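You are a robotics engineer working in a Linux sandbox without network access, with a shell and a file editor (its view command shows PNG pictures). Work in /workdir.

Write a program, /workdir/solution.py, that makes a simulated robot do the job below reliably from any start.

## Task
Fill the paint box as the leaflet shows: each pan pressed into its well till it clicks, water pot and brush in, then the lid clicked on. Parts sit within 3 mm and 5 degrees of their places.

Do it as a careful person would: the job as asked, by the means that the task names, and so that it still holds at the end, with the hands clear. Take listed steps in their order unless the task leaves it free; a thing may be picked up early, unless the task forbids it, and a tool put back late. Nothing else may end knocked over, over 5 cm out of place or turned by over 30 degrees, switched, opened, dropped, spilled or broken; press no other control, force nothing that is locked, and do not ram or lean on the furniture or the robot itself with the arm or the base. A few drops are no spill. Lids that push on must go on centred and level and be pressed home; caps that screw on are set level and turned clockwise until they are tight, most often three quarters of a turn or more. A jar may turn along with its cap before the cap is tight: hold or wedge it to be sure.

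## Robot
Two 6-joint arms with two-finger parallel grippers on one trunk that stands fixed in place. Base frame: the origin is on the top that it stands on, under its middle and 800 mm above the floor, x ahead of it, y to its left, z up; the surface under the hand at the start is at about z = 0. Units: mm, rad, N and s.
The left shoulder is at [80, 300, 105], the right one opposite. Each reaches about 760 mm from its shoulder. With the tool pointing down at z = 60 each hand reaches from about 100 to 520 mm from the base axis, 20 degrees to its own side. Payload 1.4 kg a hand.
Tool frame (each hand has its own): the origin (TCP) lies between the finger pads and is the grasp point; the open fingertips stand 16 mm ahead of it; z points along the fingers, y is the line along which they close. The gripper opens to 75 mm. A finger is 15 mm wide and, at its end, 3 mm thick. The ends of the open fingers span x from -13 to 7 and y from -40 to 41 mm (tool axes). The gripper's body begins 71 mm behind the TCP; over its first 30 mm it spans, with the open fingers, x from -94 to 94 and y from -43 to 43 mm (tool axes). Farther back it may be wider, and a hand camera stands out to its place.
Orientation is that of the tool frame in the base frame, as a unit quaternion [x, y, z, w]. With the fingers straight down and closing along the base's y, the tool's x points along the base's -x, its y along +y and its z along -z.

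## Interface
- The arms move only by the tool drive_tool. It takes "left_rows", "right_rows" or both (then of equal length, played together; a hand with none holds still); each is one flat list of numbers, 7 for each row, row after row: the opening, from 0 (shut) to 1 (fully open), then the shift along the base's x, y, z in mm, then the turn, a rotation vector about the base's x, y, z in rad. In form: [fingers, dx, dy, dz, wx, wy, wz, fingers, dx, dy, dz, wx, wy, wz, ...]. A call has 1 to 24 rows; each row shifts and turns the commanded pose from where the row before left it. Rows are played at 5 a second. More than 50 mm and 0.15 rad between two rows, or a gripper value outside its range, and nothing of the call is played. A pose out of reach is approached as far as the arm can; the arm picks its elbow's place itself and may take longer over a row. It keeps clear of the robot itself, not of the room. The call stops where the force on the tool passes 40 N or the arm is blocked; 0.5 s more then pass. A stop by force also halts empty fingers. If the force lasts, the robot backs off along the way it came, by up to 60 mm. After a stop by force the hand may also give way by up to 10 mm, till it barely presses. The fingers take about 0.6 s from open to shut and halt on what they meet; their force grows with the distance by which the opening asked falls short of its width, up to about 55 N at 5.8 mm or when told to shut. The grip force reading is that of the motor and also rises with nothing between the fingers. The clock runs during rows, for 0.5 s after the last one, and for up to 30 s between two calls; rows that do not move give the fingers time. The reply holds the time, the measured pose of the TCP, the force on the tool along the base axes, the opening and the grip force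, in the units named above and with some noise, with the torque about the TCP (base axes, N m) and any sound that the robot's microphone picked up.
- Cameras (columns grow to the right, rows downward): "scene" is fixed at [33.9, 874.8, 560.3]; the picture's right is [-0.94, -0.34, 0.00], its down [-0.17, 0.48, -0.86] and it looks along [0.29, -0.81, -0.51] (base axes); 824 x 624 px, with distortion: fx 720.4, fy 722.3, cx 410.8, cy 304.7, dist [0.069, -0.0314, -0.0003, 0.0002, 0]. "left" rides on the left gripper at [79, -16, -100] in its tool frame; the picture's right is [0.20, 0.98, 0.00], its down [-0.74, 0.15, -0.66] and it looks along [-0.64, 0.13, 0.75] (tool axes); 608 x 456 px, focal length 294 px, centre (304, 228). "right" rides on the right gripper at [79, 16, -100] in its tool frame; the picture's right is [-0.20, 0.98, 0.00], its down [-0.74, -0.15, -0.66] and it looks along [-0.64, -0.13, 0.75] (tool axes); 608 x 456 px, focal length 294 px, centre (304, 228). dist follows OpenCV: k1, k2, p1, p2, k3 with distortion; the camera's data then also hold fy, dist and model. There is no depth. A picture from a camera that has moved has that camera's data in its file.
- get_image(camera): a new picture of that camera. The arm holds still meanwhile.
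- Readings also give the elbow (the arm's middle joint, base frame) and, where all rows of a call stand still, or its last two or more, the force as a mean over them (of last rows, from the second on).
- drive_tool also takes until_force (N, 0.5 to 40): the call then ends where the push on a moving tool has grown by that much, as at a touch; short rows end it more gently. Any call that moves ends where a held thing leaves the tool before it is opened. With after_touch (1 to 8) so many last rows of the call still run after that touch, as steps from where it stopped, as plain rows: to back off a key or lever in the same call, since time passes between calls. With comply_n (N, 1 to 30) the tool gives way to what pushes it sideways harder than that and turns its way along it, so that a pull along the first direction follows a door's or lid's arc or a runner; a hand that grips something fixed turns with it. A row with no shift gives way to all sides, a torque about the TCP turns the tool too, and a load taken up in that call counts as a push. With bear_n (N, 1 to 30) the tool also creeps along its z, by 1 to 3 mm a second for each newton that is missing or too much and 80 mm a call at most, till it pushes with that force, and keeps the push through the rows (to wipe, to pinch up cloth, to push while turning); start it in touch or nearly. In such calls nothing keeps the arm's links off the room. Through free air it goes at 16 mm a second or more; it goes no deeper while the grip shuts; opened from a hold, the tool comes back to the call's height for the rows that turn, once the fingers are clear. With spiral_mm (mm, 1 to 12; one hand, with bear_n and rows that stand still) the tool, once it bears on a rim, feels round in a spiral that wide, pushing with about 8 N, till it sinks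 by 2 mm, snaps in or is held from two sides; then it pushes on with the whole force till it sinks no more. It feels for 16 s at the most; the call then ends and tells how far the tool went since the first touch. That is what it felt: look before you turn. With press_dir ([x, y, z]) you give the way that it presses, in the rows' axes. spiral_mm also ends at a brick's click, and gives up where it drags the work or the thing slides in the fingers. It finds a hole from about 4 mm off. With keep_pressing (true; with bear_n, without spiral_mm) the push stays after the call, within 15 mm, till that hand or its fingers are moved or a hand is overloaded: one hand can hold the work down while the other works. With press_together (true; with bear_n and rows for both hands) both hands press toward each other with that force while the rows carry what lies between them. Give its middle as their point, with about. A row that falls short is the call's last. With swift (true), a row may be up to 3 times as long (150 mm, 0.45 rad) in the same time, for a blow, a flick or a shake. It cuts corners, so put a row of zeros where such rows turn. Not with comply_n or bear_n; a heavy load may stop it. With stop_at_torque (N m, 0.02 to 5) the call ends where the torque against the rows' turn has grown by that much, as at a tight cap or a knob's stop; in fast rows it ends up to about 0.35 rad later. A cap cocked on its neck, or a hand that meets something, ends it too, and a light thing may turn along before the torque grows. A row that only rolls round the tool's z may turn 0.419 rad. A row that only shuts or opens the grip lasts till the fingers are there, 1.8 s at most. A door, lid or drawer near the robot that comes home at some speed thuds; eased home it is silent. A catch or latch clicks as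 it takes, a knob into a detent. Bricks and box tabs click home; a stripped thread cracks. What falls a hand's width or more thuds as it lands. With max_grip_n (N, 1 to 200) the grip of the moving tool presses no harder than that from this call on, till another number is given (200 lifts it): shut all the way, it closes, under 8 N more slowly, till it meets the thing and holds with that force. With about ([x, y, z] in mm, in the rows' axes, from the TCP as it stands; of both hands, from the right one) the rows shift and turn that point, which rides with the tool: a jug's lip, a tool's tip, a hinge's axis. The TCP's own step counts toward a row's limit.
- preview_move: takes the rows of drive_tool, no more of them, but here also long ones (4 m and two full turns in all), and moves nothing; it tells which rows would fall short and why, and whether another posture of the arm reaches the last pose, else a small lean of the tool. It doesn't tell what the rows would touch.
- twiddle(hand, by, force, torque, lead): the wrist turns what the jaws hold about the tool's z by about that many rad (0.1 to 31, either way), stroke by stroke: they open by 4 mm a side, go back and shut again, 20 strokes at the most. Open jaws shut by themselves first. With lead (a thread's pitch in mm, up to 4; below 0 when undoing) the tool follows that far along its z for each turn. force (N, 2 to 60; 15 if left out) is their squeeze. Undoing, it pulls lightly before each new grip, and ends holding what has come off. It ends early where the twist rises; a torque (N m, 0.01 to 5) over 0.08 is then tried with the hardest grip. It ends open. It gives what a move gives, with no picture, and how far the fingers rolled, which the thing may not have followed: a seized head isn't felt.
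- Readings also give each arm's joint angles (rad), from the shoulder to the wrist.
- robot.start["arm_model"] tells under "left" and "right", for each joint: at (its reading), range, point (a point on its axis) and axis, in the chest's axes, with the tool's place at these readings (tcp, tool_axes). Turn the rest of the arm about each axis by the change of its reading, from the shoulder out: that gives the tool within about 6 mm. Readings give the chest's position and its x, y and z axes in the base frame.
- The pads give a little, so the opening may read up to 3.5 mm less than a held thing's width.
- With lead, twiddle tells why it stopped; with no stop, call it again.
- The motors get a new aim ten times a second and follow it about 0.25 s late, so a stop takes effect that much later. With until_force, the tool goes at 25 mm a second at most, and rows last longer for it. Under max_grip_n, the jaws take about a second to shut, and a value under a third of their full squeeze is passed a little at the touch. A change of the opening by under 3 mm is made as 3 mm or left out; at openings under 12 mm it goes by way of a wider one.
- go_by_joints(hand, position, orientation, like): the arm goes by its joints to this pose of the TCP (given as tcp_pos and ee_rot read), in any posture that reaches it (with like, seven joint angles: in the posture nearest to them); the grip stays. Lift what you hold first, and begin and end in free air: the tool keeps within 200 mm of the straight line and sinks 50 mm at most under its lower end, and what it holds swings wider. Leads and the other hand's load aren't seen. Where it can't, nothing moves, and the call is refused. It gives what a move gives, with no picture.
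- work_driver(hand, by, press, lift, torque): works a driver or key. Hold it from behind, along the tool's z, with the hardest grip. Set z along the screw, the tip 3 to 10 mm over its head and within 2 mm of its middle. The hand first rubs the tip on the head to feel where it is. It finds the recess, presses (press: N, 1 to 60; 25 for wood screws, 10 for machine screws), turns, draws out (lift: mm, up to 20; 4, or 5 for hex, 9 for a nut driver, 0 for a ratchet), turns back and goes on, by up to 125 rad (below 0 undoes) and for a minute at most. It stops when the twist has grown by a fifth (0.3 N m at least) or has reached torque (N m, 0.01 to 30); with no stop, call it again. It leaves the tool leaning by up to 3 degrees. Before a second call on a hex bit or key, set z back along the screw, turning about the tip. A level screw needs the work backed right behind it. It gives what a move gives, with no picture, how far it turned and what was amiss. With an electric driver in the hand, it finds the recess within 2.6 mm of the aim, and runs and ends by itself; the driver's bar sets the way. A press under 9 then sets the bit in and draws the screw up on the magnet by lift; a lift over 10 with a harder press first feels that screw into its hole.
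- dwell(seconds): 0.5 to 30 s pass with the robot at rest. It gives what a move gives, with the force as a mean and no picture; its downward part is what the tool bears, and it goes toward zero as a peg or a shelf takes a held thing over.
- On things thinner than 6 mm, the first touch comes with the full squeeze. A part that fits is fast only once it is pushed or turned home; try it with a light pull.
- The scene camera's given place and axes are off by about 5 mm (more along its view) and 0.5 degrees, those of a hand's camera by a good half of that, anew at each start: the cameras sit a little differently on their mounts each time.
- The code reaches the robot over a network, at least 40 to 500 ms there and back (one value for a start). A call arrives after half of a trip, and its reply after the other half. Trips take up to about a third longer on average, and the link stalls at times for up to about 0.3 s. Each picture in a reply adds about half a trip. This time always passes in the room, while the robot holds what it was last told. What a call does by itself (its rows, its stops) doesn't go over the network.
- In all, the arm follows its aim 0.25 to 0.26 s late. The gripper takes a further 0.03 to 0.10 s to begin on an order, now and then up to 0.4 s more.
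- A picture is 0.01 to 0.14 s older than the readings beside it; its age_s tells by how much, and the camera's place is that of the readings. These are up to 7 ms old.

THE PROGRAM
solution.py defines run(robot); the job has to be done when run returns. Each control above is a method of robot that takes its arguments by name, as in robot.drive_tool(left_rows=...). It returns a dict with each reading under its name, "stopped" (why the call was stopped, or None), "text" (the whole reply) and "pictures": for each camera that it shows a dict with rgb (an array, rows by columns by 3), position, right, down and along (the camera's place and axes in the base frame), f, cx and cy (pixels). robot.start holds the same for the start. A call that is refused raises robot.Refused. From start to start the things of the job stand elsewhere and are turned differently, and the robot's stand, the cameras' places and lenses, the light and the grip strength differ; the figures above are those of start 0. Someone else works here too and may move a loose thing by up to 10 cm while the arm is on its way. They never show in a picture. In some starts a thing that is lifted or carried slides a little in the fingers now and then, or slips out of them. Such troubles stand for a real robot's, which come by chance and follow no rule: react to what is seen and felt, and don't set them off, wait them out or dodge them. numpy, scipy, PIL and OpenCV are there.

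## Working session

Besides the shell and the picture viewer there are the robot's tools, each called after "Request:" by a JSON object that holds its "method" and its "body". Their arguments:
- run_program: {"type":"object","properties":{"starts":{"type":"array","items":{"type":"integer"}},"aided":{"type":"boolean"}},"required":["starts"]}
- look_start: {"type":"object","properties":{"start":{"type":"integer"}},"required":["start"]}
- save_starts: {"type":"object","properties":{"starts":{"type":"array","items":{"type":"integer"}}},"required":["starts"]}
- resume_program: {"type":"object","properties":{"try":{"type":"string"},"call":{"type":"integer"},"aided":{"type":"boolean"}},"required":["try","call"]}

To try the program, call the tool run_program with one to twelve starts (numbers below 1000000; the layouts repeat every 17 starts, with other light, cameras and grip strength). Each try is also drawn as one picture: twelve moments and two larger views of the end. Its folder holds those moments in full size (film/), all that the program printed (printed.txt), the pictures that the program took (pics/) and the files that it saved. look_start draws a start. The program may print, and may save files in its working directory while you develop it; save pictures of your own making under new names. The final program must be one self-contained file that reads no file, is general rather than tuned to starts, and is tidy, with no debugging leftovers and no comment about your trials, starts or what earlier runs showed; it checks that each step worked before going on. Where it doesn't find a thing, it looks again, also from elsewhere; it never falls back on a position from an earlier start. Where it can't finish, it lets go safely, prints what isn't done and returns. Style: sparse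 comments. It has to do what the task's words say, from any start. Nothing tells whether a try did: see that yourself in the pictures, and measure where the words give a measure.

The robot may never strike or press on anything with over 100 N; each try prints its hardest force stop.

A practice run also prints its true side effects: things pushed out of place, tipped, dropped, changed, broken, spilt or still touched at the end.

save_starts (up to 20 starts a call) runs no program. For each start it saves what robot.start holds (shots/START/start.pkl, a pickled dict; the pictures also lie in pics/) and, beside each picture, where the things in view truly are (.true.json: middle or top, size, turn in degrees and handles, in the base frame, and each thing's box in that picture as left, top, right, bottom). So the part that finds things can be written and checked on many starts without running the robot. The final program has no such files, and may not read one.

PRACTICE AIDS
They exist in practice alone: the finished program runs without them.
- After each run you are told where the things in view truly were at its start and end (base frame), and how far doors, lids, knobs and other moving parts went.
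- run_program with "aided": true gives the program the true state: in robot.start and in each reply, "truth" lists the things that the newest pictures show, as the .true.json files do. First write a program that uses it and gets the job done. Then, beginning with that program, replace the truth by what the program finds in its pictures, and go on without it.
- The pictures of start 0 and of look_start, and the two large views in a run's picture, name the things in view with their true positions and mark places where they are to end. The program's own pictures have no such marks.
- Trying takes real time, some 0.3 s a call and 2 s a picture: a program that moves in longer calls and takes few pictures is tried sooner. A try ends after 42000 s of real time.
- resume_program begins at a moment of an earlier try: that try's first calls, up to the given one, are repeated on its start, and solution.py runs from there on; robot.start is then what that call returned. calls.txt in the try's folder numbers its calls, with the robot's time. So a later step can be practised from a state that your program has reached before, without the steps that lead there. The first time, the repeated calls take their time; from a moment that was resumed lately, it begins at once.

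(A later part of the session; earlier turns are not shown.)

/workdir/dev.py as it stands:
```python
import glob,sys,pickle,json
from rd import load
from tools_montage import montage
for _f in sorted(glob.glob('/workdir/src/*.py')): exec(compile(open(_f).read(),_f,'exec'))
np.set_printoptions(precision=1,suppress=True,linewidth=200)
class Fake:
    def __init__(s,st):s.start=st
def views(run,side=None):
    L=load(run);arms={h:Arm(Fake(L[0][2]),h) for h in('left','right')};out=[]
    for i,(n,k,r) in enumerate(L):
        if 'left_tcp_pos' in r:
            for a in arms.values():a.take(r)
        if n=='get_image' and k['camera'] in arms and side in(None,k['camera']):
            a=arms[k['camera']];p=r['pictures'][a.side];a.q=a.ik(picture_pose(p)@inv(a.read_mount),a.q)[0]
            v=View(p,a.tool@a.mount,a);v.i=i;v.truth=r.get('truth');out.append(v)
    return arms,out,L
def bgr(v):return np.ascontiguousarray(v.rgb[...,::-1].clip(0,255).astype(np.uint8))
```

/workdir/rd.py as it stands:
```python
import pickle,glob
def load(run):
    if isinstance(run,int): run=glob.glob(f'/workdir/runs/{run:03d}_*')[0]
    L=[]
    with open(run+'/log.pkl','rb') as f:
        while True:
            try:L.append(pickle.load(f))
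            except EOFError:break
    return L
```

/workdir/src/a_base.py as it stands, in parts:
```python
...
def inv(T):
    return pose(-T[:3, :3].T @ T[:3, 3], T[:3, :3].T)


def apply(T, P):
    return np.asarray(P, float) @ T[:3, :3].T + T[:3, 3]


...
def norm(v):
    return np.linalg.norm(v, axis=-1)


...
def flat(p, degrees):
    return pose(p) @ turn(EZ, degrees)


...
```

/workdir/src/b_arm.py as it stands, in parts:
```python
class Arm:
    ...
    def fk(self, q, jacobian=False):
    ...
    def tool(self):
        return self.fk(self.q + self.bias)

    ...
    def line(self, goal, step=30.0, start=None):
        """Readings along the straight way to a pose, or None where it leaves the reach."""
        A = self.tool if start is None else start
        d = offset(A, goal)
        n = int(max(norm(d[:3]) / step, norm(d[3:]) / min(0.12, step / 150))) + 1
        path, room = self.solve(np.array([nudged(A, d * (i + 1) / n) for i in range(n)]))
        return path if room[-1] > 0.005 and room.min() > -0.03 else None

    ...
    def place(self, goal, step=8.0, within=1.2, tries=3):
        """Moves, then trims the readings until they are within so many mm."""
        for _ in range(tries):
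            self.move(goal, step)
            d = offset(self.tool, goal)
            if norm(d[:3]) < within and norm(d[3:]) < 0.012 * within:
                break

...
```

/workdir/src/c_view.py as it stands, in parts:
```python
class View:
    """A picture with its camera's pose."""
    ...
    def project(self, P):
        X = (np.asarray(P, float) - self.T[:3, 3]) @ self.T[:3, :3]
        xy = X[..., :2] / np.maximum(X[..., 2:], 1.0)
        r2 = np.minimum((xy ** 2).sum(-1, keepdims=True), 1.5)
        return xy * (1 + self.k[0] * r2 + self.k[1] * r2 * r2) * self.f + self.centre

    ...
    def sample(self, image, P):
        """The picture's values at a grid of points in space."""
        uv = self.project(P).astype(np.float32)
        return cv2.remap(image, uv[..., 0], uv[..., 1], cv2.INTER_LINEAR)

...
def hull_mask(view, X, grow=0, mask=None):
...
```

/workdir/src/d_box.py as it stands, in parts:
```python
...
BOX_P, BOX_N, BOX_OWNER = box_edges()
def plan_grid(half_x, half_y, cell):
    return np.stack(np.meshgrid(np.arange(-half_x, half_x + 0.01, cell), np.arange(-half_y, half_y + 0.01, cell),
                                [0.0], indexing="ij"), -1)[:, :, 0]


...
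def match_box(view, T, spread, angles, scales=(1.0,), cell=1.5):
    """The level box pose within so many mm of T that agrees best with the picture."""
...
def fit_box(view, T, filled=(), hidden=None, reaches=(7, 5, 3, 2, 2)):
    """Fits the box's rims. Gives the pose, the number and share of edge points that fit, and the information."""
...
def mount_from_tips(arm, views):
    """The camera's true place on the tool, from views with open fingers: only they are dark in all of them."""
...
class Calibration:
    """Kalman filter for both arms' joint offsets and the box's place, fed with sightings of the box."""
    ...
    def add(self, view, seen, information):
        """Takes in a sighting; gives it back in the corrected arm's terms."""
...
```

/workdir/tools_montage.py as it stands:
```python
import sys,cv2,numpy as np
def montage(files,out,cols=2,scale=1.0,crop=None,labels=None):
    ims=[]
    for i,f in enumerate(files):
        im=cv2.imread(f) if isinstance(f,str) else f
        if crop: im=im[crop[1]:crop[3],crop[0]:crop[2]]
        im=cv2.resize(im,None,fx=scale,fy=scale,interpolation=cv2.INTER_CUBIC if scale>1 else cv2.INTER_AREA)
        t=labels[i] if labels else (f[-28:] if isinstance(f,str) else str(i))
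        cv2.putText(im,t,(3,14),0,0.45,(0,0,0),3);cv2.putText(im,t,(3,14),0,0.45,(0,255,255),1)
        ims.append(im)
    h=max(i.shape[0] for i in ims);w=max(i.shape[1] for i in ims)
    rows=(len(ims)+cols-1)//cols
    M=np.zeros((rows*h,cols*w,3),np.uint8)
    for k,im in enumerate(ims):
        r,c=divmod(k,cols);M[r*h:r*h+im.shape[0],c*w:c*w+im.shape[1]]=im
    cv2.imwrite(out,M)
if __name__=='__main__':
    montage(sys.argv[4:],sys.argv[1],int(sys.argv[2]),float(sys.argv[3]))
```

Request:
{"method": "run_program", "body": {"starts": [17,18,20,23,29,30,32,33], "aided": true}}

```text
start 17: the program ran to its end; ended at 176 s after 76 calls; force stops 0; side effects: none; picture: runs/012_start17/film.png
truly, at the start (base frame, mm): little water pot middle [197.0, 218.0, 20.0], turned 26.0 degrees; short mop brush middle [410.0, 50.0, 23.0], turned 59.0 degrees; yellow paint pan middle [345.0, 315.0, 17.0], turned -90.0 degrees; orange paint pan middle [193.0, 331.0, 12.0], turned -170.0 degrees; red paint pan middle [355.0, 240.0, 17.0], turned -50.0 degrees; pink paint pan middle [421.0, 363.0, 13.0], turned 10.0 degrees; purple paint pan middle [246.0, 293.0, 17.0], turned -54.0 degrees; blue paint pan middle [420.0, 315.0, 17.0], turned -90.0 degrees; green paint pan middle [474.0, 266.0, 14.0], turned -123.0 degrees; brown paint pan middle [477.0, 329.0, 12.0], turned -179.0 degrees; paint box lid middle [348.0, -177.0, 37.0], turned -5.0 degrees; paint dish middle [550.0, -340.0, 11.0], turned 90.0 degrees; paint dish middle [560.0, -245.0, 11.0], turned 90.0 degrees; paint box leaflet middle [633.0, 256.0, 133.0], turned -90.0 degrees; blunt pencil middle [364.0, -490.0, 3.0], turned 95.0 degrees; paint dish middle [550.0, -150.0,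 11.0], turned 90.0 degrees
truly, at the end (base frame, mm): little water pot middle [151.0, 134.0, 14.0], turned 55.0 degrees; short mop brush middle [410.0, 50.0, 23.0], turned 59.0 degrees; yellow paint pan middle [345.0, 315.0, 17.0], turned -90.0 degrees; orange paint pan middle [193.0, 331.0, 12.0], turned -170.0 degrees; red paint pan middle [355.0, 240.0, 17.0], turned -50.0 degrees; pink paint pan middle [421.0, 363.0, 13.0], turned 10.0 degrees; purple paint pan middle [246.0, 293.0, 17.0], turned -54.0 degrees; blue paint pan middle [420.0, 315.0, 17.0], turned -90.0 degrees; green paint pan middle [474.0, 266.0, 14.0], turned -123.0 degrees; brown paint pan middle [477.0, 329.0, 12.0], turned -179.0 degrees; paint box lid middle [348.0, -177.0, 37.0], turned -5.0 degrees; rinsing jar middle [270.0, -570.0, 50.0], turned 90.0 degrees; blunt pencil middle [364.0, -490.0, 3.0], turned 95.0 degrees; blunt pencil middle [392.0, -500.0, 3.0], turned 91.0 degrees; blunt pencil middle [420.0, -510.0, 3.0], turned 87.0 degrees; sharpener button middle [548.0, -490.0, 119.0], slid to -0.0 (shut 0.0, open 4.0)
truly, parts that move: shavings tray slides from 0 (shut) to 55 (open) mm: 0 at the start, 0 to 0 on the way, 0 at the end; hair dryer switch turns from -12 (shut) to 12 (open) degrees: -12 at the start, -12 to -12 on the way, -12 at the end; sharpener button slides from 0 (shut) to 4 (open) mm: -0 at the start, -0 to -0 on the way, -0 at the end
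right [-0.7 -0.2 -0.4]
455 0.92 [  2.9 -11.3  -2.2  -1.9   1.2   0.2]
488 0.98 [-0.8  0.3  0.9  0.2  0.2  0. ]
355 0.87 [-1.   1.   0.4 -0.  -0.3  0.4]
[  5.9  -3.   -4.1 -29.3   1.7   7.7] [291.7  50.7  28. ]
left [ 3.2 -1.7 -3.5]
471 0.95 [-6.  -5.   1.4 -1.5 -0.8  1.4]
477 0.97 [ 0.1 -1.7 -0.5  0.1 -0.4  0.2]
336 0.88 [-1.  -1.7  1.3  0.  -0.  -0.5]
[-12.9  10.5  -3.6  22.6   3.9 -15.3] [284.9  54.2  28. ]
the left hand was stopped: out of reach [190.7 331.2  12. ] time: 112.5
left_tcp_pos: [190.7, 327.0, 71.8]
left_ee_rot: [0.142, 0.99, 0.0, 0.002]
left_force: [0.1, -0.6, 1.3]
left_wrist_torque: [-0.04, 0.09, 0.05]
left_finger_gap: 75.1
left_finger_force: 0.1
left_joint angles: [-0.086, -0.375, 0.0, 2.339, 1.175, 1.571, -0.37]
left_elbow: [-16.9, 293.1, 351.0

start 18: the program ran to its end; ended at 147 s after 69 calls; force stops 0; side effects: none; picture: runs/012_start18/film.png
truly, at the start (base frame, mm): little water pot middle [240.0, 220.0, 23.0], turned 118.0 degrees; short mop brush middle [410.0, -50.0, 23.0], turned 55.0 degrees; yellow paint pan middle [380.0, 155.0, 17.0], turned 16.0 degrees; orange paint pan middle [207.0, 162.0, 17.0], turned -57.0 degrees; red paint pan middle [378.0, 289.0, 8.0], turned 39.0 degrees; pink paint pan middle [336.0, 154.0, 17.0], turned -7.0 degrees; purple paint pan middle [270.0, 159.0, 17.0], turned -90.0 degrees; blue paint pan middle [437.0, 255.0, 16.0], turned -157.0 degrees; green paint pan middle [423.0, 349.0, 8.0], turned -144.0 degrees; brown paint pan middle [469.0, 156.0, 16.0], turned 45.0 degrees; paint box lid middle [324.0, -327.0, 37.0], turned -166.0 degrees; paint dish middle [550.0, -250.0, 11.0], turned 90.0 degrees; paint dish middle [560.0, -345.0, 11.0], turned 90.0 degrees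; paint dish middle [550.0, -440.0, 11.0], turned 90.0 degrees; dish of linseed oil middle [540.0, -130.0, 11.0], turned 90.0 degrees; paint box leaflet middle [620.0, 155.0, 133.0], turned -92.0 degrees
truly, at the end (base frame, mm): little water pot middle [240.0, 220.0, 23.0], turned 118.0 degrees; yellow paint pan middle [380.0, 155.0, 17.0], turned 16.0 degrees; orange paint pan middle [207.0, 162.0, 17.0], turned -57.0 degrees; red paint pan middle [378.0, 289.0, 8.0], turned 39.0 degrees; pink paint pan middle [336.0, 154.0, 17.0], turned -7.0 degrees; purple paint pan middle [270.0, 159.0, 17.0], turned -90.0 degrees; blue paint pan middle [437.0, 255.0, 16.0], turned -157.0 degrees; green paint pan middle [423.0, 349.0, 8.0], turned -144.0 degrees; brown paint pan middle [469.0, 156.0, 16.0], turned 45.0 degrees; paint box lid middle [324.0, -327.0, 37.0], turned -166.0 degrees; blunt pencil middle [364.0, -590.0, 3.0], turned 95.0 degrees; blunt pencil middle [392.0, -600.0, 3.0], turned 91.0 degrees; rinsing jar middle [270.0, -670.0, 50.0], turned 90.0 degrees; hair dryer switch middle [518.0, 512.0, 51.0], turned to -12.0 degrees (shut -12.0, open 12.0); blunt pencil middle [420.0, -610.0, 3.0], turned 87.0 degrees; paint dish middle [550.0, -440.0, 11.0], turned 90.0 degrees
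truly, parts that move: hair dryer switch turns from -12 (shut) to 12 (open) degrees: -12 at the start, -12 to -12 on the way, -12 at the end
right [ 3.8  0.9 -0.7]
463 0.94 [-7.6  4.9 -0.2  2.9  2.5 -3.1]
483 1.0 [ 0.1  2.2  0.7  0.6  0.3 -0.1]
400 0.91 [-1.3  1.7  1.5  0.1 -0.5  0.3]
[ 15.6  -1.4   4.    8.5  66.2 -20.5] [284.4 -56.1  28. ]
left [-3.5  3.4  0.7]
437 0.96 [ 1.3 19.1 -0.5  1.   3.   1.6]
480 1.0 [-0.9 -0.4  0.3  0.1 -0.   0.1]
301 0.88 [-1.6 -2.1  0.7 -0.1  0.1 -0.4]
[ 40.3   2.9  -7.2 -37.4  33.2   9.5] [286.2 -55.4  28. ]

start 20: the program ran to its end; ended at 138 s after 67 calls; force stops 0; side effects: none; picture: runs/012_start20/film.png
truly, at the start (base frame, mm): little water pot middle [247.0, 276.0, 23.0], turned -124.0 degrees; short mop brush middle [410.0, 100.0, 23.0], turned 61.0 degrees; yellow paint pan middle [378.0, 378.0, 17.0], turned 176.0 degrees; orange paint pan middle [229.0, 395.0, 17.0], turned -75.0 degrees; red paint pan middle [453.0, 465.0, 8.0], turned 107.0 degrees; pink paint pan middle [430.0, 314.0, 17.0], turned -165.0 degrees; purple paint pan middle [301.0, 388.0, 17.0], turned 34.0 degrees; blue paint pan middle [337.0, 492.0, 8.0], turned 43.0 degrees; green paint pan middle [371.0, 320.0, 17.0], turned -58.0 degrees; brown paint pan middle [341.0, 264.0, 17.0], turned -51.0 degrees; paint box lid middle [375.0, -196.0, 37.0], turned -103.0 degrees; paint dish middle [550.0, -290.0, 11.0], turned 90.0 degrees; blunt pencil middle [364.0, -440.0, 3.0], turned 95.0 degrees; blunt pencil middle [392.0, -450.0, 3.0], turned 91.0 degrees; sharpener button middle [548.0, -440.0, 119.0], slid to -0.0 (shut 0.0, open 4.0); blunt pencil middle [420.0, -460.0, 3.0], turned 87.0 degrees
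truly, at the end (base frame, mm): little water pot middle [247.0, 276.0, 23.0], turned -124.0 degrees; short mop brush middle [410.0, 100.0, 23.0], turned 61.0 degrees; yellow paint pan middle [378.0, 378.0, 17.0], turned 176.0 degrees; orange paint pan middle [229.0, 395.0, 17.0], turned -75.0 degrees; red paint pan middle [453.0, 465.0, 8.0], turned 107.0 degrees; pink paint pan middle [430.0, 314.0, 17.0], turned -165.0 degrees; purple paint pan middle [301.0, 388.0, 17.0], turned 34.0 degrees; blue paint pan middle [337.0, 492.0, 8.0], turned 43.0 degrees; green paint pan middle [371.0, 320.0, 17.0], turned -58.0 degrees; brown paint pan middle [341.0, 264.0, 17.0], turned -51.0 degrees; paint box lid middle [375.0, -196.0, 37.0], turned -103.0 degrees; rinsing jar middle [270.0, -520.0, 50.0], turned 90.0 degrees; blunt pencil middle [364.0, -440.0, 3.0], turned 95.0 degrees; blunt pencil middle [392.0, -450.0, 3.0], turned 91.0 degrees; blunt pencil middle [420.0, -460.0, 3.0], turned 87.0 degrees; paint bottle middle [370.0, -660.0, 49.0], turned -90.0 degrees
truly, parts that move: sharpener button slides from 0 (shut) to 4 (open) mm: -0 at the start, -0 to -0 on the way, -0 at the end; hair dryer switch turns from -12 (shut) to 12 (open) degrees: -12 at the start, -12 to -12 on the way, -12 at the end
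right [0.9 0.  0.3]
443 0.95 [  4.5 -26.   -8.1  -3.6   3.   -3.1]
511 0.97 [-0.6  1.   1.6 -0.   0.2 -0.1]
328 0.87 [-2.6  0.1  0.7 -0.   0.2  0.4]
[ 22.5  -7.6 -10.8 -60.2  11.2 -20.8] [296.2 100.5  28. ]
left [ 1.9  0.8 -2.6]
475 0.95 [-13.7  -5.6   0.1  -1.4   0.8   0.3]
465 0.98 [-1.4  0.   0.4 -0.1 -0.2  0.1]
362 0.92 [-0.  -3.3 -0.2 -0.4 -0.1 -0.5]
[-14.3   6.2  -5.7   8.5  26.7  -0. ] [288.9 103.8  28. ]

start 23: the program ran to its end; ended at 163 s after 73 calls; force stops 0; side effects: none; picture: runs/012_start23/film.png
truly, at the start (base frame, mm): little water pot middle [296.0, 206.0, 23.0], turned 177.0 degrees; short mop brush middle [410.0, 50.0, 23.0], turned 55.0 degrees; yellow paint pan middle [456.0, 447.0, 8.0], turned -172.0 degrees; orange paint pan middle [284.0, 357.0, 15.0], turned -34.0 degrees; red paint pan middle [475.0, 262.0, 14.0], turned 29.0 degrees; pink paint pan middle [333.0, 454.0, 8.0], turned -75.0 degrees; purple paint pan middle [231.0, 235.0, 17.0], turned -88.0 degrees; blue paint pan middle [361.0, 365.0, 12.0], turned 180.0 degrees; green paint pan middle [345.0, 259.0, 17.0], turned -90.0 degrees; brown paint pan middle [417.0, 374.0, 8.0], turned -84.0 degrees; paint box lid middle [301.0, -229.0, 36.0], turned -158.0 degrees; paint dish middle [550.0, -340.0, 11.0], turned 90.0 degrees; paint dish middle [560.0, -245.0, 11.0], turned 90.0 degrees; paint box leaflet middle [610.0, 249.0, 133.0], turned -88.0 degrees; blunt pencil middle [364.0, -490.0, 3.0], turned 95.0 degrees; paint dish middle [550.0, -150.0, 11.0], turned 90.0 degrees
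truly, at the end (base frame, mm): little water pot middle [296.0, 206.0, 23.0], turned 177.0 degrees; short mop brush middle [410.0, 50.0, 23.0], turned 55.0 degrees; yellow paint pan middle [456.0, 447.0, 8.0], turned -172.0 degrees; orange paint pan middle [284.0, 357.0, 15.0], turned -34.0 degrees; red paint pan middle [475.0, 262.0, 14.0], turned 29.0 degrees; pink paint pan middle [333.0, 454.0, 8.0], turned -75.0 degrees; purple paint pan middle [231.0, 235.0, 17.0], turned -88.0 degrees; blue paint pan middle [314.0, 403.0, 8.0], turned -178.0 degrees; green paint pan middle [345.0, 259.0, 17.0], turned -90.0 degrees; brown paint pan middle [417.0, 374.0, 8.0], turned -84.0 degrees; paint box lid middle [301.0, -229.0, 36.0], turned -158.0 degrees; rinsing jar middle [270.0, -570.0, 50.0], turned 90.0 degrees; blunt pencil middle [364.0, -490.0, 3.0], turned 95.0 degrees; blunt pencil middle [392.0, -500.0, 3.0], turned 91.0 degrees; blunt pencil middle [420.0, -510.0, 3.0], turned 87.0 degrees; sharpener button middle [548.0, -490.0, 119.0], slid to -0.0 (shut 0.0, open 4.0)
truly, parts that move: sharpener button slides from 0 (shut) to 4 (open) mm: -0 at the start, -0 to -0 on the way, -0 at the end; hair dryer switch turns from -12 (shut) to 12 (open) degrees: -12 at the start, -12 to -12 on the way, -12 at the end
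right [ 1.5 -2.  -2. ]
453 0.92 [ 3.6 -0.1  2.4  0.6  0.3  0.4]
475 0.97 [-2.9  0.2 -0.1  0.2  0.   0.2]
360 0.83 [-0.7  2.7  1.6  0.1 -0.2  0.4]
[ 5.7  6.9  0.3  1.5 10.3 20.6] [286.5  50.1  28. ]
left [ 1.4  2.5 -1. ]
489 0.95 [  3.9 -12.6   2.2  -1.6  -2.9  -3.5]
469 0.98 [-3.1  0.1  0.6  0.  -0.3  0. ]
375 0.93 [-0.  -4.4  0.8 -0.3 -0.4 -0.5]
[-33.2  11.9   1.9  42.6 -20.7  35.6] [282.1  51.7  28. ]

start 29: the program ran to its end; ended at 167 s after 70 calls; force stops 0; side effects: none; picture: runs/012_start29/film.png
truly, at the start (base frame, mm): little water pot middle [233.0, 93.0, 23.0], turned -149.0 degrees; short mop brush middle [410.0, -50.0, 23.0], turned 62.0 degrees; yellow paint pan middle [362.0, 231.0, 17.0], turned -73.0 degrees; orange paint pan middle [197.0, 249.0, 14.0], turned 79.0 degrees; red paint pan middle [490.0, 231.0, 11.0], turned 168.0 degrees; pink paint pan middle [345.0, 103.0, 17.0], turned -90.0 degrees; purple paint pan middle [261.0, 222.0, 17.0], turned 141.0 degrees; blue paint pan middle [363.0, 154.0, 17.0], turned 100.0 degrees; green paint pan middle [431.0, 145.0, 17.0], turned -110.0 degrees; brown paint pan middle [420.0, 103.0, 17.0], turned -90.0 degrees; paint box lid middle [374.0, -329.0, 37.0], turned -73.0 degrees; paint dish middle [550.0, -250.0, 11.0], turned 90.0 degrees; paint dish middle [560.0, -345.0, 11.0], turned 90.0 degrees; paint dish middle [550.0, -440.0, 11.0], turned 90.0 degrees; dish of linseed oil middle [540.0, -130.0, 11.0], turned 90.0 degrees; paint box leaflet middle [605.0, 140.0, 133.0], turned -90.0 degrees
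truly, at the end (base frame, mm): little water pot middle [233.0, 93.0, 23.0], turned -149.0 degrees; short mop brush middle [410.0, -50.0, 23.0], turned 62.0 degrees; yellow paint pan middle [362.0, 231.0, 17.0], turned -73.0 degrees; orange paint pan middle [197.0, 249.0, 14.0], turned 79.0 degrees; red paint pan middle [490.0, 231.0, 11.0], turned 168.0 degrees; pink paint pan middle [345.0, 103.0, 17.0], turned -90.0 degrees; purple paint pan middle [261.0, 222.0, 17.0], turned 141.0 degrees; blue paint pan middle [363.0, 154.0, 17.0], turned 100.0 degrees; green paint pan middle [431.0, 145.0, 17.0], turned -110.0 degrees; brown paint pan middle [420.0, 103.0, 17.0], turned -90.0 degrees; paint box lid middle [374.0, -329.0, 37.0], turned -73.0 degrees; blunt pencil middle [364.0, -590.0, 3.0], turned 95.0 degrees; hair dryer switch middle [518.0, 512.0, 51.0], turned to -12.0 degrees (shut -12.0, open 12.0); blunt pencil middle [392.0, -600.0, 3.0], turned 91.0 degrees; rinsing jar middle [270.0, -670.0, 50.0], turned 90.0 degrees; blunt pencil middle [420.0, -610.0, 3.0], turned 87.0 degrees
truly, parts that move: hair dryer switch turns from -12 (shut) to 12 (open) degrees: -12 at the start, -12 to -12 on the way, -12 at the end
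right [ 4.2 -0.3  1.6]
467 0.92 [ 3.5  9.7  3.8  2.3 -2.2 -0.6]
482 0.98 [-1.4  1.4 -0.5 -0.2 -0.  -0.1]
387 0.89 [-0.4  3.4  1.7  0.6 -0.2  0.4]
[-0.4 11.4  7.9 35.4 -2.1 -4.3] [277.  -50.2  28. ]
left [ 0.6  2.2 -2.3]
502 0.95 [ 13.6 -22.3   5.9  -2.9  -3.1  -3.3]
480 0.99 [-5.1  1.3  0.3  0.2  0.  -0.1]
383 0.87 [ 1.3 -4.8  2.1 -0.2 -0.3 -0.4]
[-15.7   5.1  14.1  51.5 -17.3  45.2] [278.1 -53.6  28. ]

start 30: the program ran to its end; ended at 155 s after 69 calls; force stops 0; side effects: none; picture: runs/012_start30/film.png
truly, at the start (base frame, mm): little water pot middle [236.0, 138.0, 23.0], turned 89.0 degrees; short mop brush middle [360.0, 0.0, 23.0], turned 54.0 degrees; yellow paint pan middle [283.0, 312.0, 13.0], turned -165.0 degrees; orange paint pan middle [165.0, 293.0, 17.0], turned -54.0 degrees; red paint pan middle [342.0, 216.0, 17.0], turned -11.0 degrees; pink paint pan middle [293.0, 194.0, 17.0], turned -44.0 degrees; purple paint pan middle [181.0, 209.0, 17.0], turned 135.0 degrees; blue paint pan middle [295.0, 137.0, 17.0], turned -6.0 degrees; green paint pan middle [440.0, 276.0, 11.0], turned 156.0 degrees; brown paint pan middle [351.0, 279.0, 17.0], turned 82.0 degrees; paint box lid middle [263.0, -281.0, 37.0], turned 65.0 degrees; paint dish middle [510.0, -295.0, 11.0], turned 90.0 degrees; paint dish middle [500.0, -200.0, 11.0], turned 90.0 degrees; paint dish middle [500.0, -390.0, 11.0], turned 90.0 degrees; paint box leaflet middle [555.0, 190.0, 133.0], turned -90.0 degrees; gesso tub middle [610.0, -360.0, 30.0], turned -90.0 degrees
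truly, at the end (base frame, mm): little water pot middle [236.0, 138.0, 23.0], turned 89.0 degrees; short mop brush middle [360.0, 0.0, 23.0], turned 54.0 degrees; yellow paint pan middle [283.0, 312.0, 13.0], turned -165.0 degrees; orange paint pan middle [165.0, 293.0, 17.0], turned -54.0 degrees; red paint pan middle [342.0, 216.0, 17.0], turned -11.0 degrees; pink paint pan middle [293.0, 194.0, 17.0], turned -44.0 degrees; purple paint pan middle [181.0, 209.0, 17.0], turned 135.0 degrees; blue paint pan middle [295.0, 137.0, 17.0], turned -6.0 degrees; green paint pan middle [440.0, 276.0, 11.0], turned 156.0 degrees; brown paint pan middle [351.0, 279.0, 17.0], turned 82.0 degrees; paint box lid middle [263.0, -281.0, 37.0], turned 65.0 degrees; blunt pencil middle [314.0, -540.0, 3.0], turned 95.0 degrees; blunt pencil middle [342.0, -550.0, 3.0], turned 91.0 degrees; blunt pencil middle [370.0, -560.0, 3.0], turned 87.0 degrees; rinsing jar middle [220.0, -620.0, 50.0], turned 90.0 degrees; sharpener button middle [498.0, -540.0, 119.0], slid to -0.0 (shut 0.0, open 4.0)
truly, parts that move: sharpener button slides from 0 (shut) to 4 (open) mm: -0 at the start, -0 to -0 on the way, -0 at the end; hair dryer switch turns from -12 (shut) to 12 (open) degrees: -12 at the start, -12 to -12 on the way, -12 at the end
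right [ 0.5 -1.4  0. ]
445 0.93 [-0.9 -8.   1.2 -0.5  2.4 -1. ]
504 0.98 [-0.1  0.5 -0.4  0.2  0.2 -0.1]
369 0.9 [-1.2  1.5  1.9 -0.  -0.5  0.3]
[ 11.3   1.1  -0.6 -26.   29.8  -1. ] [242.2  -1.4  28. ]
left [-0.9 -0.7 -2.6]
457 0.98 [-6.3 12.4  1.8  1.1  3.  -0.5]
485 0.99 [-2.3 -1.5  0.2 -0.3  0.2  0.1]
316 0.89 [-0.6 -2.2  1.3  0.1 -0.4 -0.4]
[ 15.1   5.4  -6.3 -37.4  33.1  23.4] [244.4  -1.9  28. ]

start 32: the program ran to its end; ended at 153 s after 70 calls; force stops 0; side effects: none; picture: runs/012_start32/film.png
truly, at the start (base frame, mm): little water pot middle [291.0, 188.0, 23.0], turned 74.0 degrees; short mop brush middle [410.0, -50.0, 23.0], turned 63.0 degrees; yellow paint pan middle [365.0, 311.0, 8.0], turned 22.0 degrees; orange paint pan middle [191.0, 125.0, 8.0], turned 180.0 degrees; red paint pan middle [371.0, 236.0, 17.0], turned -179.0 degrees; pink paint pan middle [407.0, 174.0, 17.0], turned 180.0 degrees; purple paint pan middle [295.0, 245.0, 17.0], turned -107.0 degrees; blue paint pan middle [472.0, 146.0, 14.0], turned 87.0 degrees; green paint pan middle [475.0, 266.0, 11.0], turned 40.0 degrees; brown paint pan middle [420.0, 103.0, 17.0], turned -90.0 degrees; paint box lid middle [371.0, -327.0, 37.0], turned -31.0 degrees; paint dish middle [550.0, -250.0, 11.0], turned 90.0 degrees; paint dish middle [560.0, -345.0, 11.0], turned 90.0 degrees; paint dish middle [550.0, -440.0, 11.0], turned 90.0 degrees; dish of linseed oil middle [540.0, -130.0, 11.0], turned 90.0 degrees; paint box leaflet middle [617.0, 149.0, 133.0], turned -88.0 degrees
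truly, at the end (base frame, mm): little water pot middle [291.0, 188.0, 23.0], turned 74.0 degrees; short mop brush middle [410.0, -50.0, 23.0], turned 63.0 degrees; yellow paint pan middle [408.0, 381.0, 8.0], turned 21.0 degrees; orange paint pan middle [191.0, 125.0, 8.0], turned 180.0 degrees; red paint pan middle [371.0, 236.0, 17.0], turned -179.0 degrees; pink paint pan middle [407.0, 174.0, 17.0], turned 180.0 degrees; purple paint pan middle [295.0, 245.0, 17.0], turned -107.0 degrees; blue paint pan middle [472.0, 146.0, 14.0], turned 87.0 degrees; green paint pan middle [475.0, 266.0, 11.0], turned 40.0 degrees; brown paint pan middle [420.0, 103.0, 17.0], turned -90.0 degrees; paint box lid middle [371.0, -327.0, 37.0], turned -31.0 degrees; blunt pencil middle [364.0, -590.0, 3.0], turned 95.0 degrees; blunt pencil middle [392.0, -600.0, 3.0], turned 91.0 degrees; hair dryer switch middle [518.0, 512.0, 51.0], turned to -12.0 degrees (shut -12.0, open 12.0); rinsing jar middle [270.0, -670.0, 50.0], turned 90.0 degrees; blunt pencil middle [420.0, -610.0, 3.0], turned 87.0 degrees
truly, parts that move: hair dryer switch turns from -12 (shut) to 12 (open) degrees: -12 at the start, -12 to -12 on the way, -12 at the end; sharpener button slides from 0 (shut) to 4 (open) mm: -0 at the start, -0 to -0 on the way, -0 at the end
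right [ 4.5  0.9 -3. ]
475 0.94 [-0.  -0.1 -0.1  0.7  1.4  1.5]
479 1.0 [-2.5  0.4  0.1  0.1 -0.1 -0. ]
406 0.93 [-0.1  3.4 -0.2  0.4  0.2  0.5]
[ 3.7  2.6 -4.2 -1.7 26.6 30. ] [289.1 -50.8  28. ]
left [0.9 5.  1. ]
480 0.97 [ 2.2 -1.9  3.4 -0.5 -2.2  1.5]
494 0.99 [-1.  -1.2 -0.2  0.7 -0.4  0. ]
357 0.88 [-0.7 -2.6  1.4 -0.3 -0.1 -0.4]
[-16.7   5.4   6.9  13.6 -34.7 -23.9] [285.1 -48.7  28. ]

start 33: the program ran to its end; ended at 153 s after 68 calls; force stops 0; side effects: none; picture: runs/012_start33/film.png
truly, at the start (base frame, mm): little water pot middle [460.0, -149.0, 23.0], turned -122.0 degrees; short mop brush middle [410.0, -50.0, 23.0], turned 55.0 degrees; yellow paint pan middle [474.0, 320.0, 8.0], turned 95.0 degrees; orange paint pan middle [233.0, 241.0, 17.0], turned -50.0 degrees; red paint pan middle [324.0, 177.0, 17.0], turned 47.0 degrees; pink paint pan middle [370.0, 304.0, 8.0], turned 149.0 degrees; purple paint pan middle [218.0, 183.0, 17.0], turned -102.0 degrees; blue paint pan middle [373.0, 245.0, 17.0], turned -83.0 degrees; green paint pan middle [360.0, 116.0, 17.0], turned -104.0 degrees; brown paint pan middle [432.0, 266.0, 13.0], turned 148.0 degrees; paint box lid middle [303.0, -349.0, 37.0], turned 67.0 degrees; paint dish middle [550.0, -250.0, 11.0], turned 90.0 degrees; paint dish middle [560.0, -345.0, 11.0], turned 90.0 degrees; paint dish middle [550.0, -440.0, 11.0], turned 90.0 degrees; dish of linseed oil middle [540.0, -130.0, 11.0], turned 90.0 degrees; paint box leaflet middle [605.0, 140.0, 133.0], turned -90.0 degrees
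truly, at the end (base frame, mm): little water pot middle [460.0, -149.0, 23.0], turned -122.0 degrees; short mop brush middle [410.0, -50.0, 23.0], turned 55.0 degrees; yellow paint pan middle [474.0, 320.0, 8.0], turned 95.0 degrees; orange paint pan middle [233.0, 241.0, 17.0], turned -50.0 degrees; red paint pan middle [324.0, 177.0, 17.0], turned 47.0 degrees; pink paint pan middle [370.0, 304.0, 8.0], turned 149.0 degrees; purple paint pan middle [218.0, 183.0, 17.0], turned -102.0 degrees; blue paint pan middle [373.0, 245.0, 17.0], turned -83.0 degrees; green paint pan middle [360.0, 116.0, 17.0], turned -104.0 degrees; brown paint pan middle [432.0, 266.0, 13.0], turned 148.0 degrees; paint box lid middle [303.0, -349.0, 37.0], turned 67.0 degrees; blunt pencil middle [364.0, -590.0, 3.0], turned 95.0 degrees; blunt pencil middle [392.0, -600.0, 3.0], turned 91.0 degrees; hair dryer switch middle [518.0, 512.0, 51.0], turned to -12.0 degrees (shut -12.0, open 12.0); rinsing jar middle [270.0, -670.0, 50.0], turned 90.0 degrees; blunt pencil middle [420.0, -610.0, 3.0], turned 87.0 degrees
truly, parts that move: hair dryer switch turns from -12 (shut) to 12 (open) degrees: -12 at the start, -12 to -12 on the way, -12 at the end; sharpener button slides from 0 (shut) to 4 (open) mm: -0 at the start, -0 to -0 on the way, -0 at the end
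right [ 3.6 -0.2 -0.3]
472 0.94 [  4.8 -11.8   2.6  -2.2   0.3  -1. ]
486 0.98 [ 1.   0.8 -1.4 -0.1 -0.  -0.1]
371 0.89 [-1.4  0.5  1.7  0.2 -0.2  0.4]
[  3.3   3.4  -2.3 -30.2 -22.2 -15. ] [292.3 -48.3  28. ]
left [-4.3 -0.2  2. ]
464 0.96 [-14.7 -15.8   1.3  -4.    1.3   0.5]
446 0.97 [-1.4 -0.7  1.6  0.  -0.3 -0.1]
365 0.91 [-0.9 -2.2  0.8  0.1  0.1 -0.4]
[-10.2   6.2  -2.4  41.   51.9   1.9] [285.4 -42.6  28. ]
```

```bash
cd /workdir; cat > data.py <<'E'
from dev import *
import os
NAMES=dict(yellow='yellow',orange='orange',red='red',pink='pink',purple='purple',blue='blue',green='green',brown='brown',pot='little',brush='short',lid='paint box lid')
def fmask(v,arm):
    m=None
    for s in(1,-1):
        g=v.gap/2
        P=[(x,s*(g+y),z) for x,y,z in[(8,0,14),(8,2,14),(-7,0,16),(-7,2,16),(8,6,-7),(8,0,-60),(8,22,-60),(-90,0,-60),(-90,10,-60)]]
        m=hull_mask(v,apply(v.T@inv(arm.mount),P),3,m)
    return m
def runs():return sorted(glob.glob('/workdir/runs/010_*')+glob.glob('/workdir/runs/012_*'))
def get(run):
    """calibrated views; truth in v.true (name->dict)"""
    arms,V,L=views(run);st=L[0][2];f=run+'/cal.pkl'
    b=[t for t in st['truth'] if t['name'].startswith('short')][0]['centre'];box=flat((b[0]-125,b[1],28),0)
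    if not os.path.exists(f):
        cal=Calibration(list(arms.values()),box)
        for a in list(arms.values())[::-1]:
            W=[v for v in V if v.arm is a];m=mount_from_tips(a,W)
            if m is not None:a.mount=m
            for v in W[:3]:
                v.place(a.fk(v.q+a.bias)@a.mount)
                T,n,sh,H=fit_box(v,match_box(v,cal.box,40,range(-6,7,3),(.93,1,1.07)),(),fmask(v,a))
                if n>100 and sh>.6:cal.add(v,T,H)
        pickle.dump(({s:(a.mount,a.bias) for s,a in arms.items()},cal.box),open(f,'wb'))
    c,cbox=pickle.load(open(f,'rb'))
    for s,a in arms.items():a.mount,a.bias=c[s]
    true={}
    def upd(tr):
        for n,k in NAMES.items():
            for t in tr or []:
                if t['name'].startswith(k):true[n]=t
    upd(st['truth'])
    for v in V:
        a=v.arm;v.tool=a.fk(v.q+a.bias);v.place(v.tool@a.mount);upd(v.truth);v.true=dict(true)
        aim=v.tool[:3,3]+v.tool[:3,2]*(v.tool[2,3]-15)/-v.tool[2,2]
        d={n:norm(aim[:2]-t['centre'][:2]) for n,t in true.items()};n=min(d,key=d.get);v.target=n if d[n]<35 and v.tool[2,3]<125 else None
    scenes=[View(st['pictures']['scene'])]+[View(r['pictures']['scene']) for n,k,r in L if n=='get_image' and k['camera']=='scene']
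    return arms,V,scenes,box,cbox,st
def crop(v,p,r=50,s=2,im=None):
    u=np.round(v.project(p)).astype(int);im=bgr(v) if im is None else im
    im=cv2.copyMakeBorder(im,400,400,400,400,cv2.BORDER_CONSTANT);u=np.clip(u,-300,900)+400
    return cv2.resize(im[u[1]-r:u[1]+r,u[0]-r:u[0]+r],None,fx=s,fy=s,interpolation=cv2.INTER_CUBIC)
if __name__=='__main__':
    o=[];lab=[]
    for run in runs():
        arms,V,S,box,cbox,st=get(run)
        for n in NAMES:
            if n=='brush':continue
            w=[v for v in V if v.target==n]
            o.append(crop(w[-1],w[-1].true[n]['centre'],50,1.5) if w else np.zeros((150,150,3),np.uint8));lab.append(run[-2:]+(' %d'%w[-1].true[n]['tilt'] if w else ''))
    montage(o,'tmp/m.png',10,labels=lab)
E
time python data.py
```

```text
real	0m12.667s
user	0m12.585s
sys	0m0.264s
```

View /workdir/tmp/m.png

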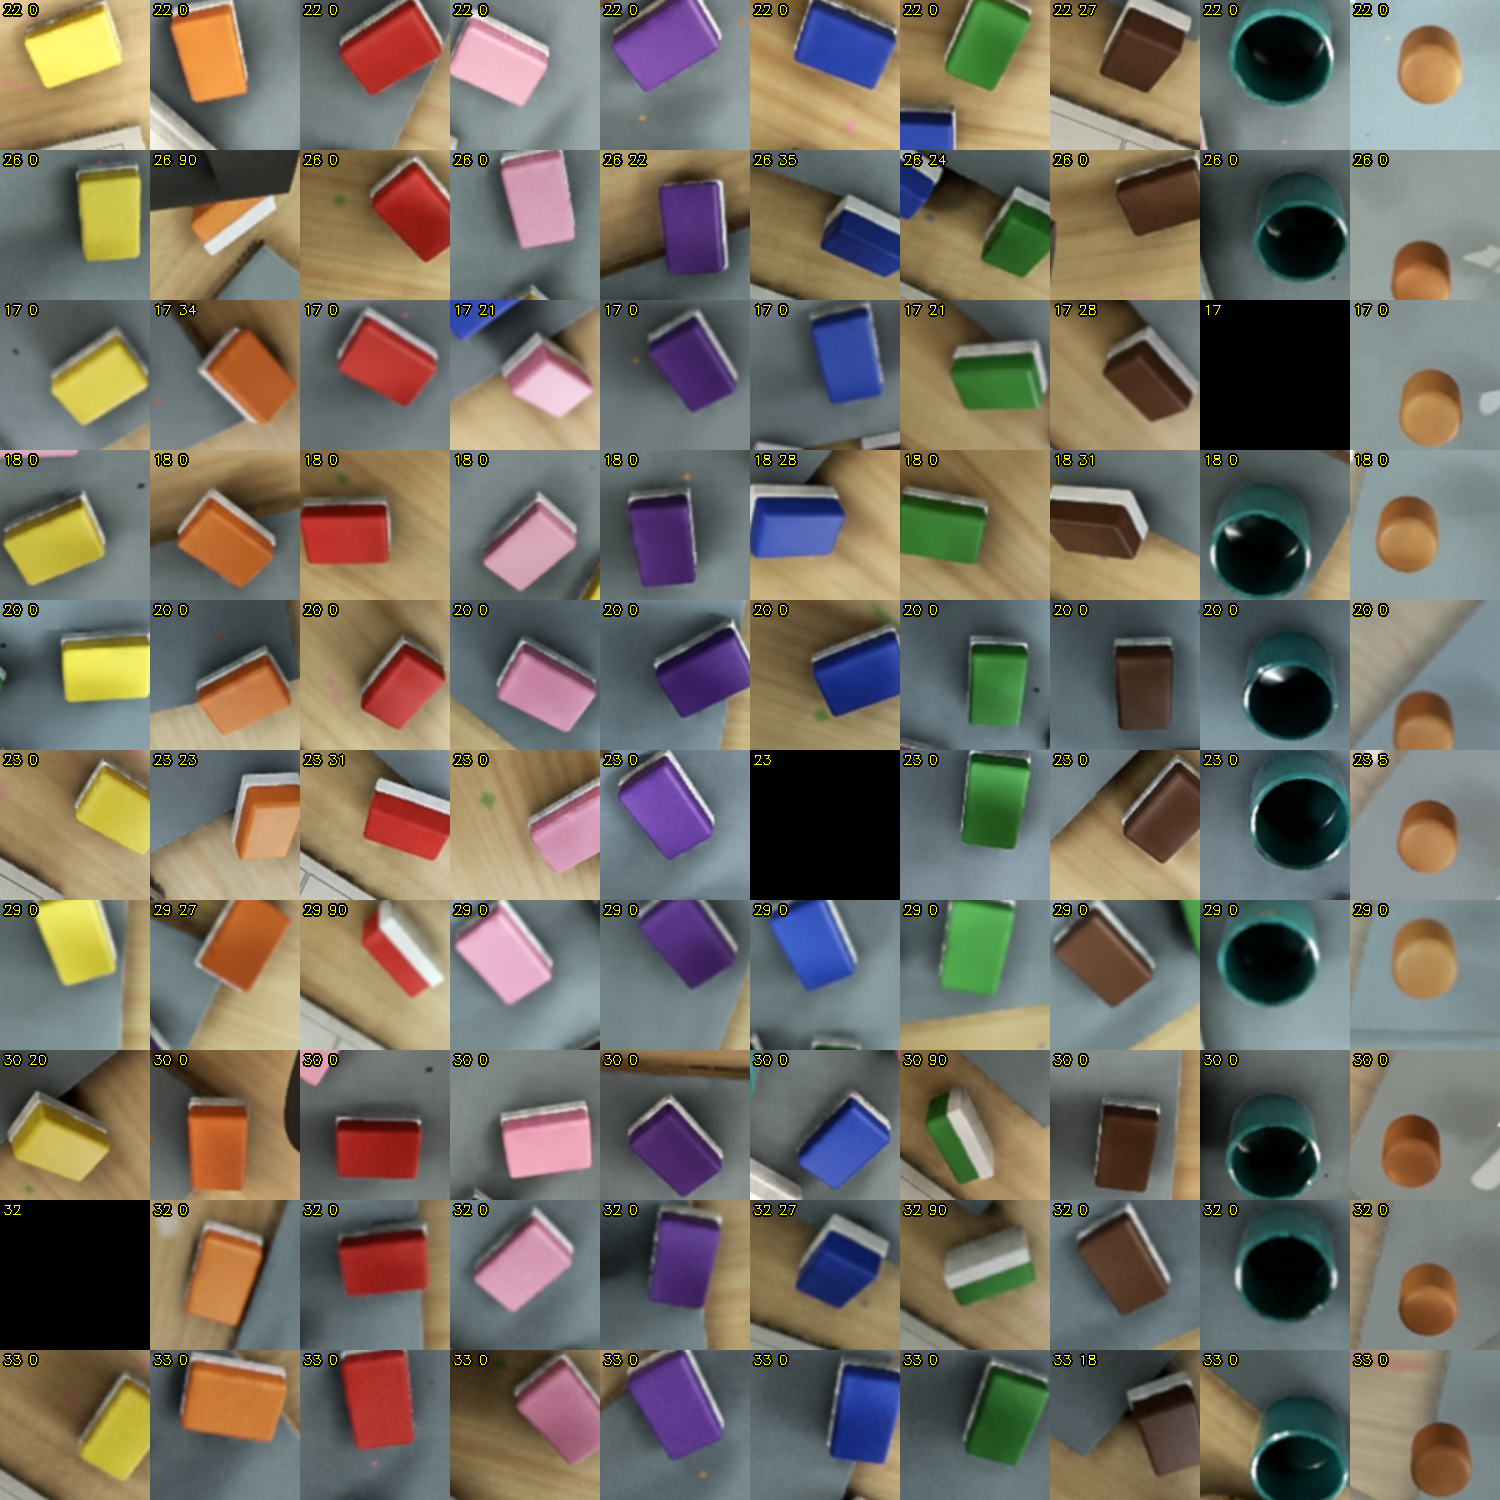

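```bash
cd /workdir && cat > t13.py <<'E'
from data import *
HUE=dict(yellow=56,orange=25,red=2,pink=-25,purple=270,blue=227,green=120,brown=18,pot=177,lid=27)
S={n:[] for n in HUE};Wd=[];Mt=[]
for run in runs():
    arms,V,Sc,box,cbox,st=get(run);line=run[-2:]
    for a in arms.values():
        W=[v for v in V if v.arm is a];ws=[]
        for v in W[:3]:
            c=v.sample(v.rgb,apply(cbox,(BOX_P+2.5*BOX_N)[None]))[0];c=c[(c.min(1)>np.percentile(c.min(1),40))&(c.max(1)<250)];ws.append(np.median(c,0))
        line+=' '+a.side[0]+str([(w/w.mean()*100).round().astype(int).tolist()+[int(w.mean())] for w in ws]);g=np.mean([w/w.mean() for w in ws],0)
        for v in W:
            if v.target not in HUE:continue
            n=v.target;p=np.array(v.true[n]['centre'])+[0,0,20 if n=='lid' else 0];im=(v.rgb/g/255).astype(np.float32)
            h=cv2.cvtColor(crop(v,p,60,1,im),cv2.COLOR_RGB2HSV);d=(h[...,0]-HUE[n]+180)%360-180
            m=(abs(d)<(7 if n in('orange','brown','yellow','lid') else 25))&(h[...,1]>(.15 if n=='pink' else .35))
            m=cv2.erode(m.astype(np.uint8),np.ones((5,5)));k,lab,stt,_=cv2.connectedComponentsWithStats(m)
            if k>1:
                m=lab==1+stt[1:,4].argmax();S[n].append([*np.percentile(d[m]+HUE[n],[5,50,95]),*np.percentile(h[...,1][m],[5,50,95])*100,*np.percentile(h[...,2][m],[5,50,95])*100])
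            if n in('red','blue','green','pink','purple'):
                w=(h[...,0]>15)&(h[...,0]<60)&(h[...,1]>.25);w=cv2.erode(w.astype(np.uint8),np.ones((5,5)))>0
                if w.sum()>1500:Wd.append([*np.percentile(h[...,0][w],[2,50,98]),*np.percentile(h[...,1][w],[2,50,98])*100,*np.percentile(h[...,2][w],[2,50,98])*100])
                w=(h[...,1]<.3)&(h[...,2]>.15);w=cv2.erode(w.astype(np.uint8),np.ones((5,5)))>0
                if w.sum()>3000:Mt.append([*np.percentile(h[...,0][w],[2,50,98]),*np.percentile(h[...,1][w],[2,50,98])*100,*np.percentile(h[...,2][w],[2,50,98])*100])
    print(line)
S['wood']=Wd;S['mat']=Mt
for n,x in S.items():
    x=np.array(x);print(f'{n:7}',len(x),'min',x.min(0).round(),'\n           max',x.max(0).round())
E
python t13.py; python - <<'E'
from data import *
arms,V,Sc,box,cbox,st=get('/workdir/runs/012_start30');o=[]
for v in [v for v in V if v.target=='brush']:
    p=np.array(v.true['brush']['centre'])+cbox[:3,3]-box[:3,3]
    G=plan_grid(25,95,.125)+p;im=v.sample(bgr(v),G)
    for k in range(0,im.shape[1],80):cv2.line(im,(k,0),(k,25),(0,0,255),1);cv2.putText(im,str(k//8-95),(k-8,40),0,.4,(0,0,255))
    for k in range(0,im.shape[0],40):cv2.line(im,(0,k),(20,k),(0,0,255),1)
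    o.append(im)
montage(o,'/workdir/tmp/m.png',1)
E
```

```text
numpy/_core/fromnumeric.py:3860: RuntimeWarning: Mean of empty slice.
  return _methods._mean(a, axis=axis, dtype=dtype,
numpy/_core/_methods.py:136: RuntimeWarning: invalid value encountered in divide
  ret = um.true_divide(
/workdir/t13.py:10: RuntimeWarning: invalid value encountered in cast
  line+=' '+a.side[0]+str([(w/w.mean()*100).round().astype(int).tolist()+[int(w.mean())] for w in ws]);g=np.mean([w/w.mean() for w in ws],0)
Traceback (most recent call last):
  File "/workdir/t13.py", line 10, in <module>
    line+=' '+a.side[0]+str([(w/w.mean()*100).round().astype(int).tolist()+[int(w.mean())] for w in ws]);g=np.mean([w/w.mean() for w in ws],0)
                                                                            ~~~^^^^^^^^^^
ValueError: cannot convert float NaN to integer
```

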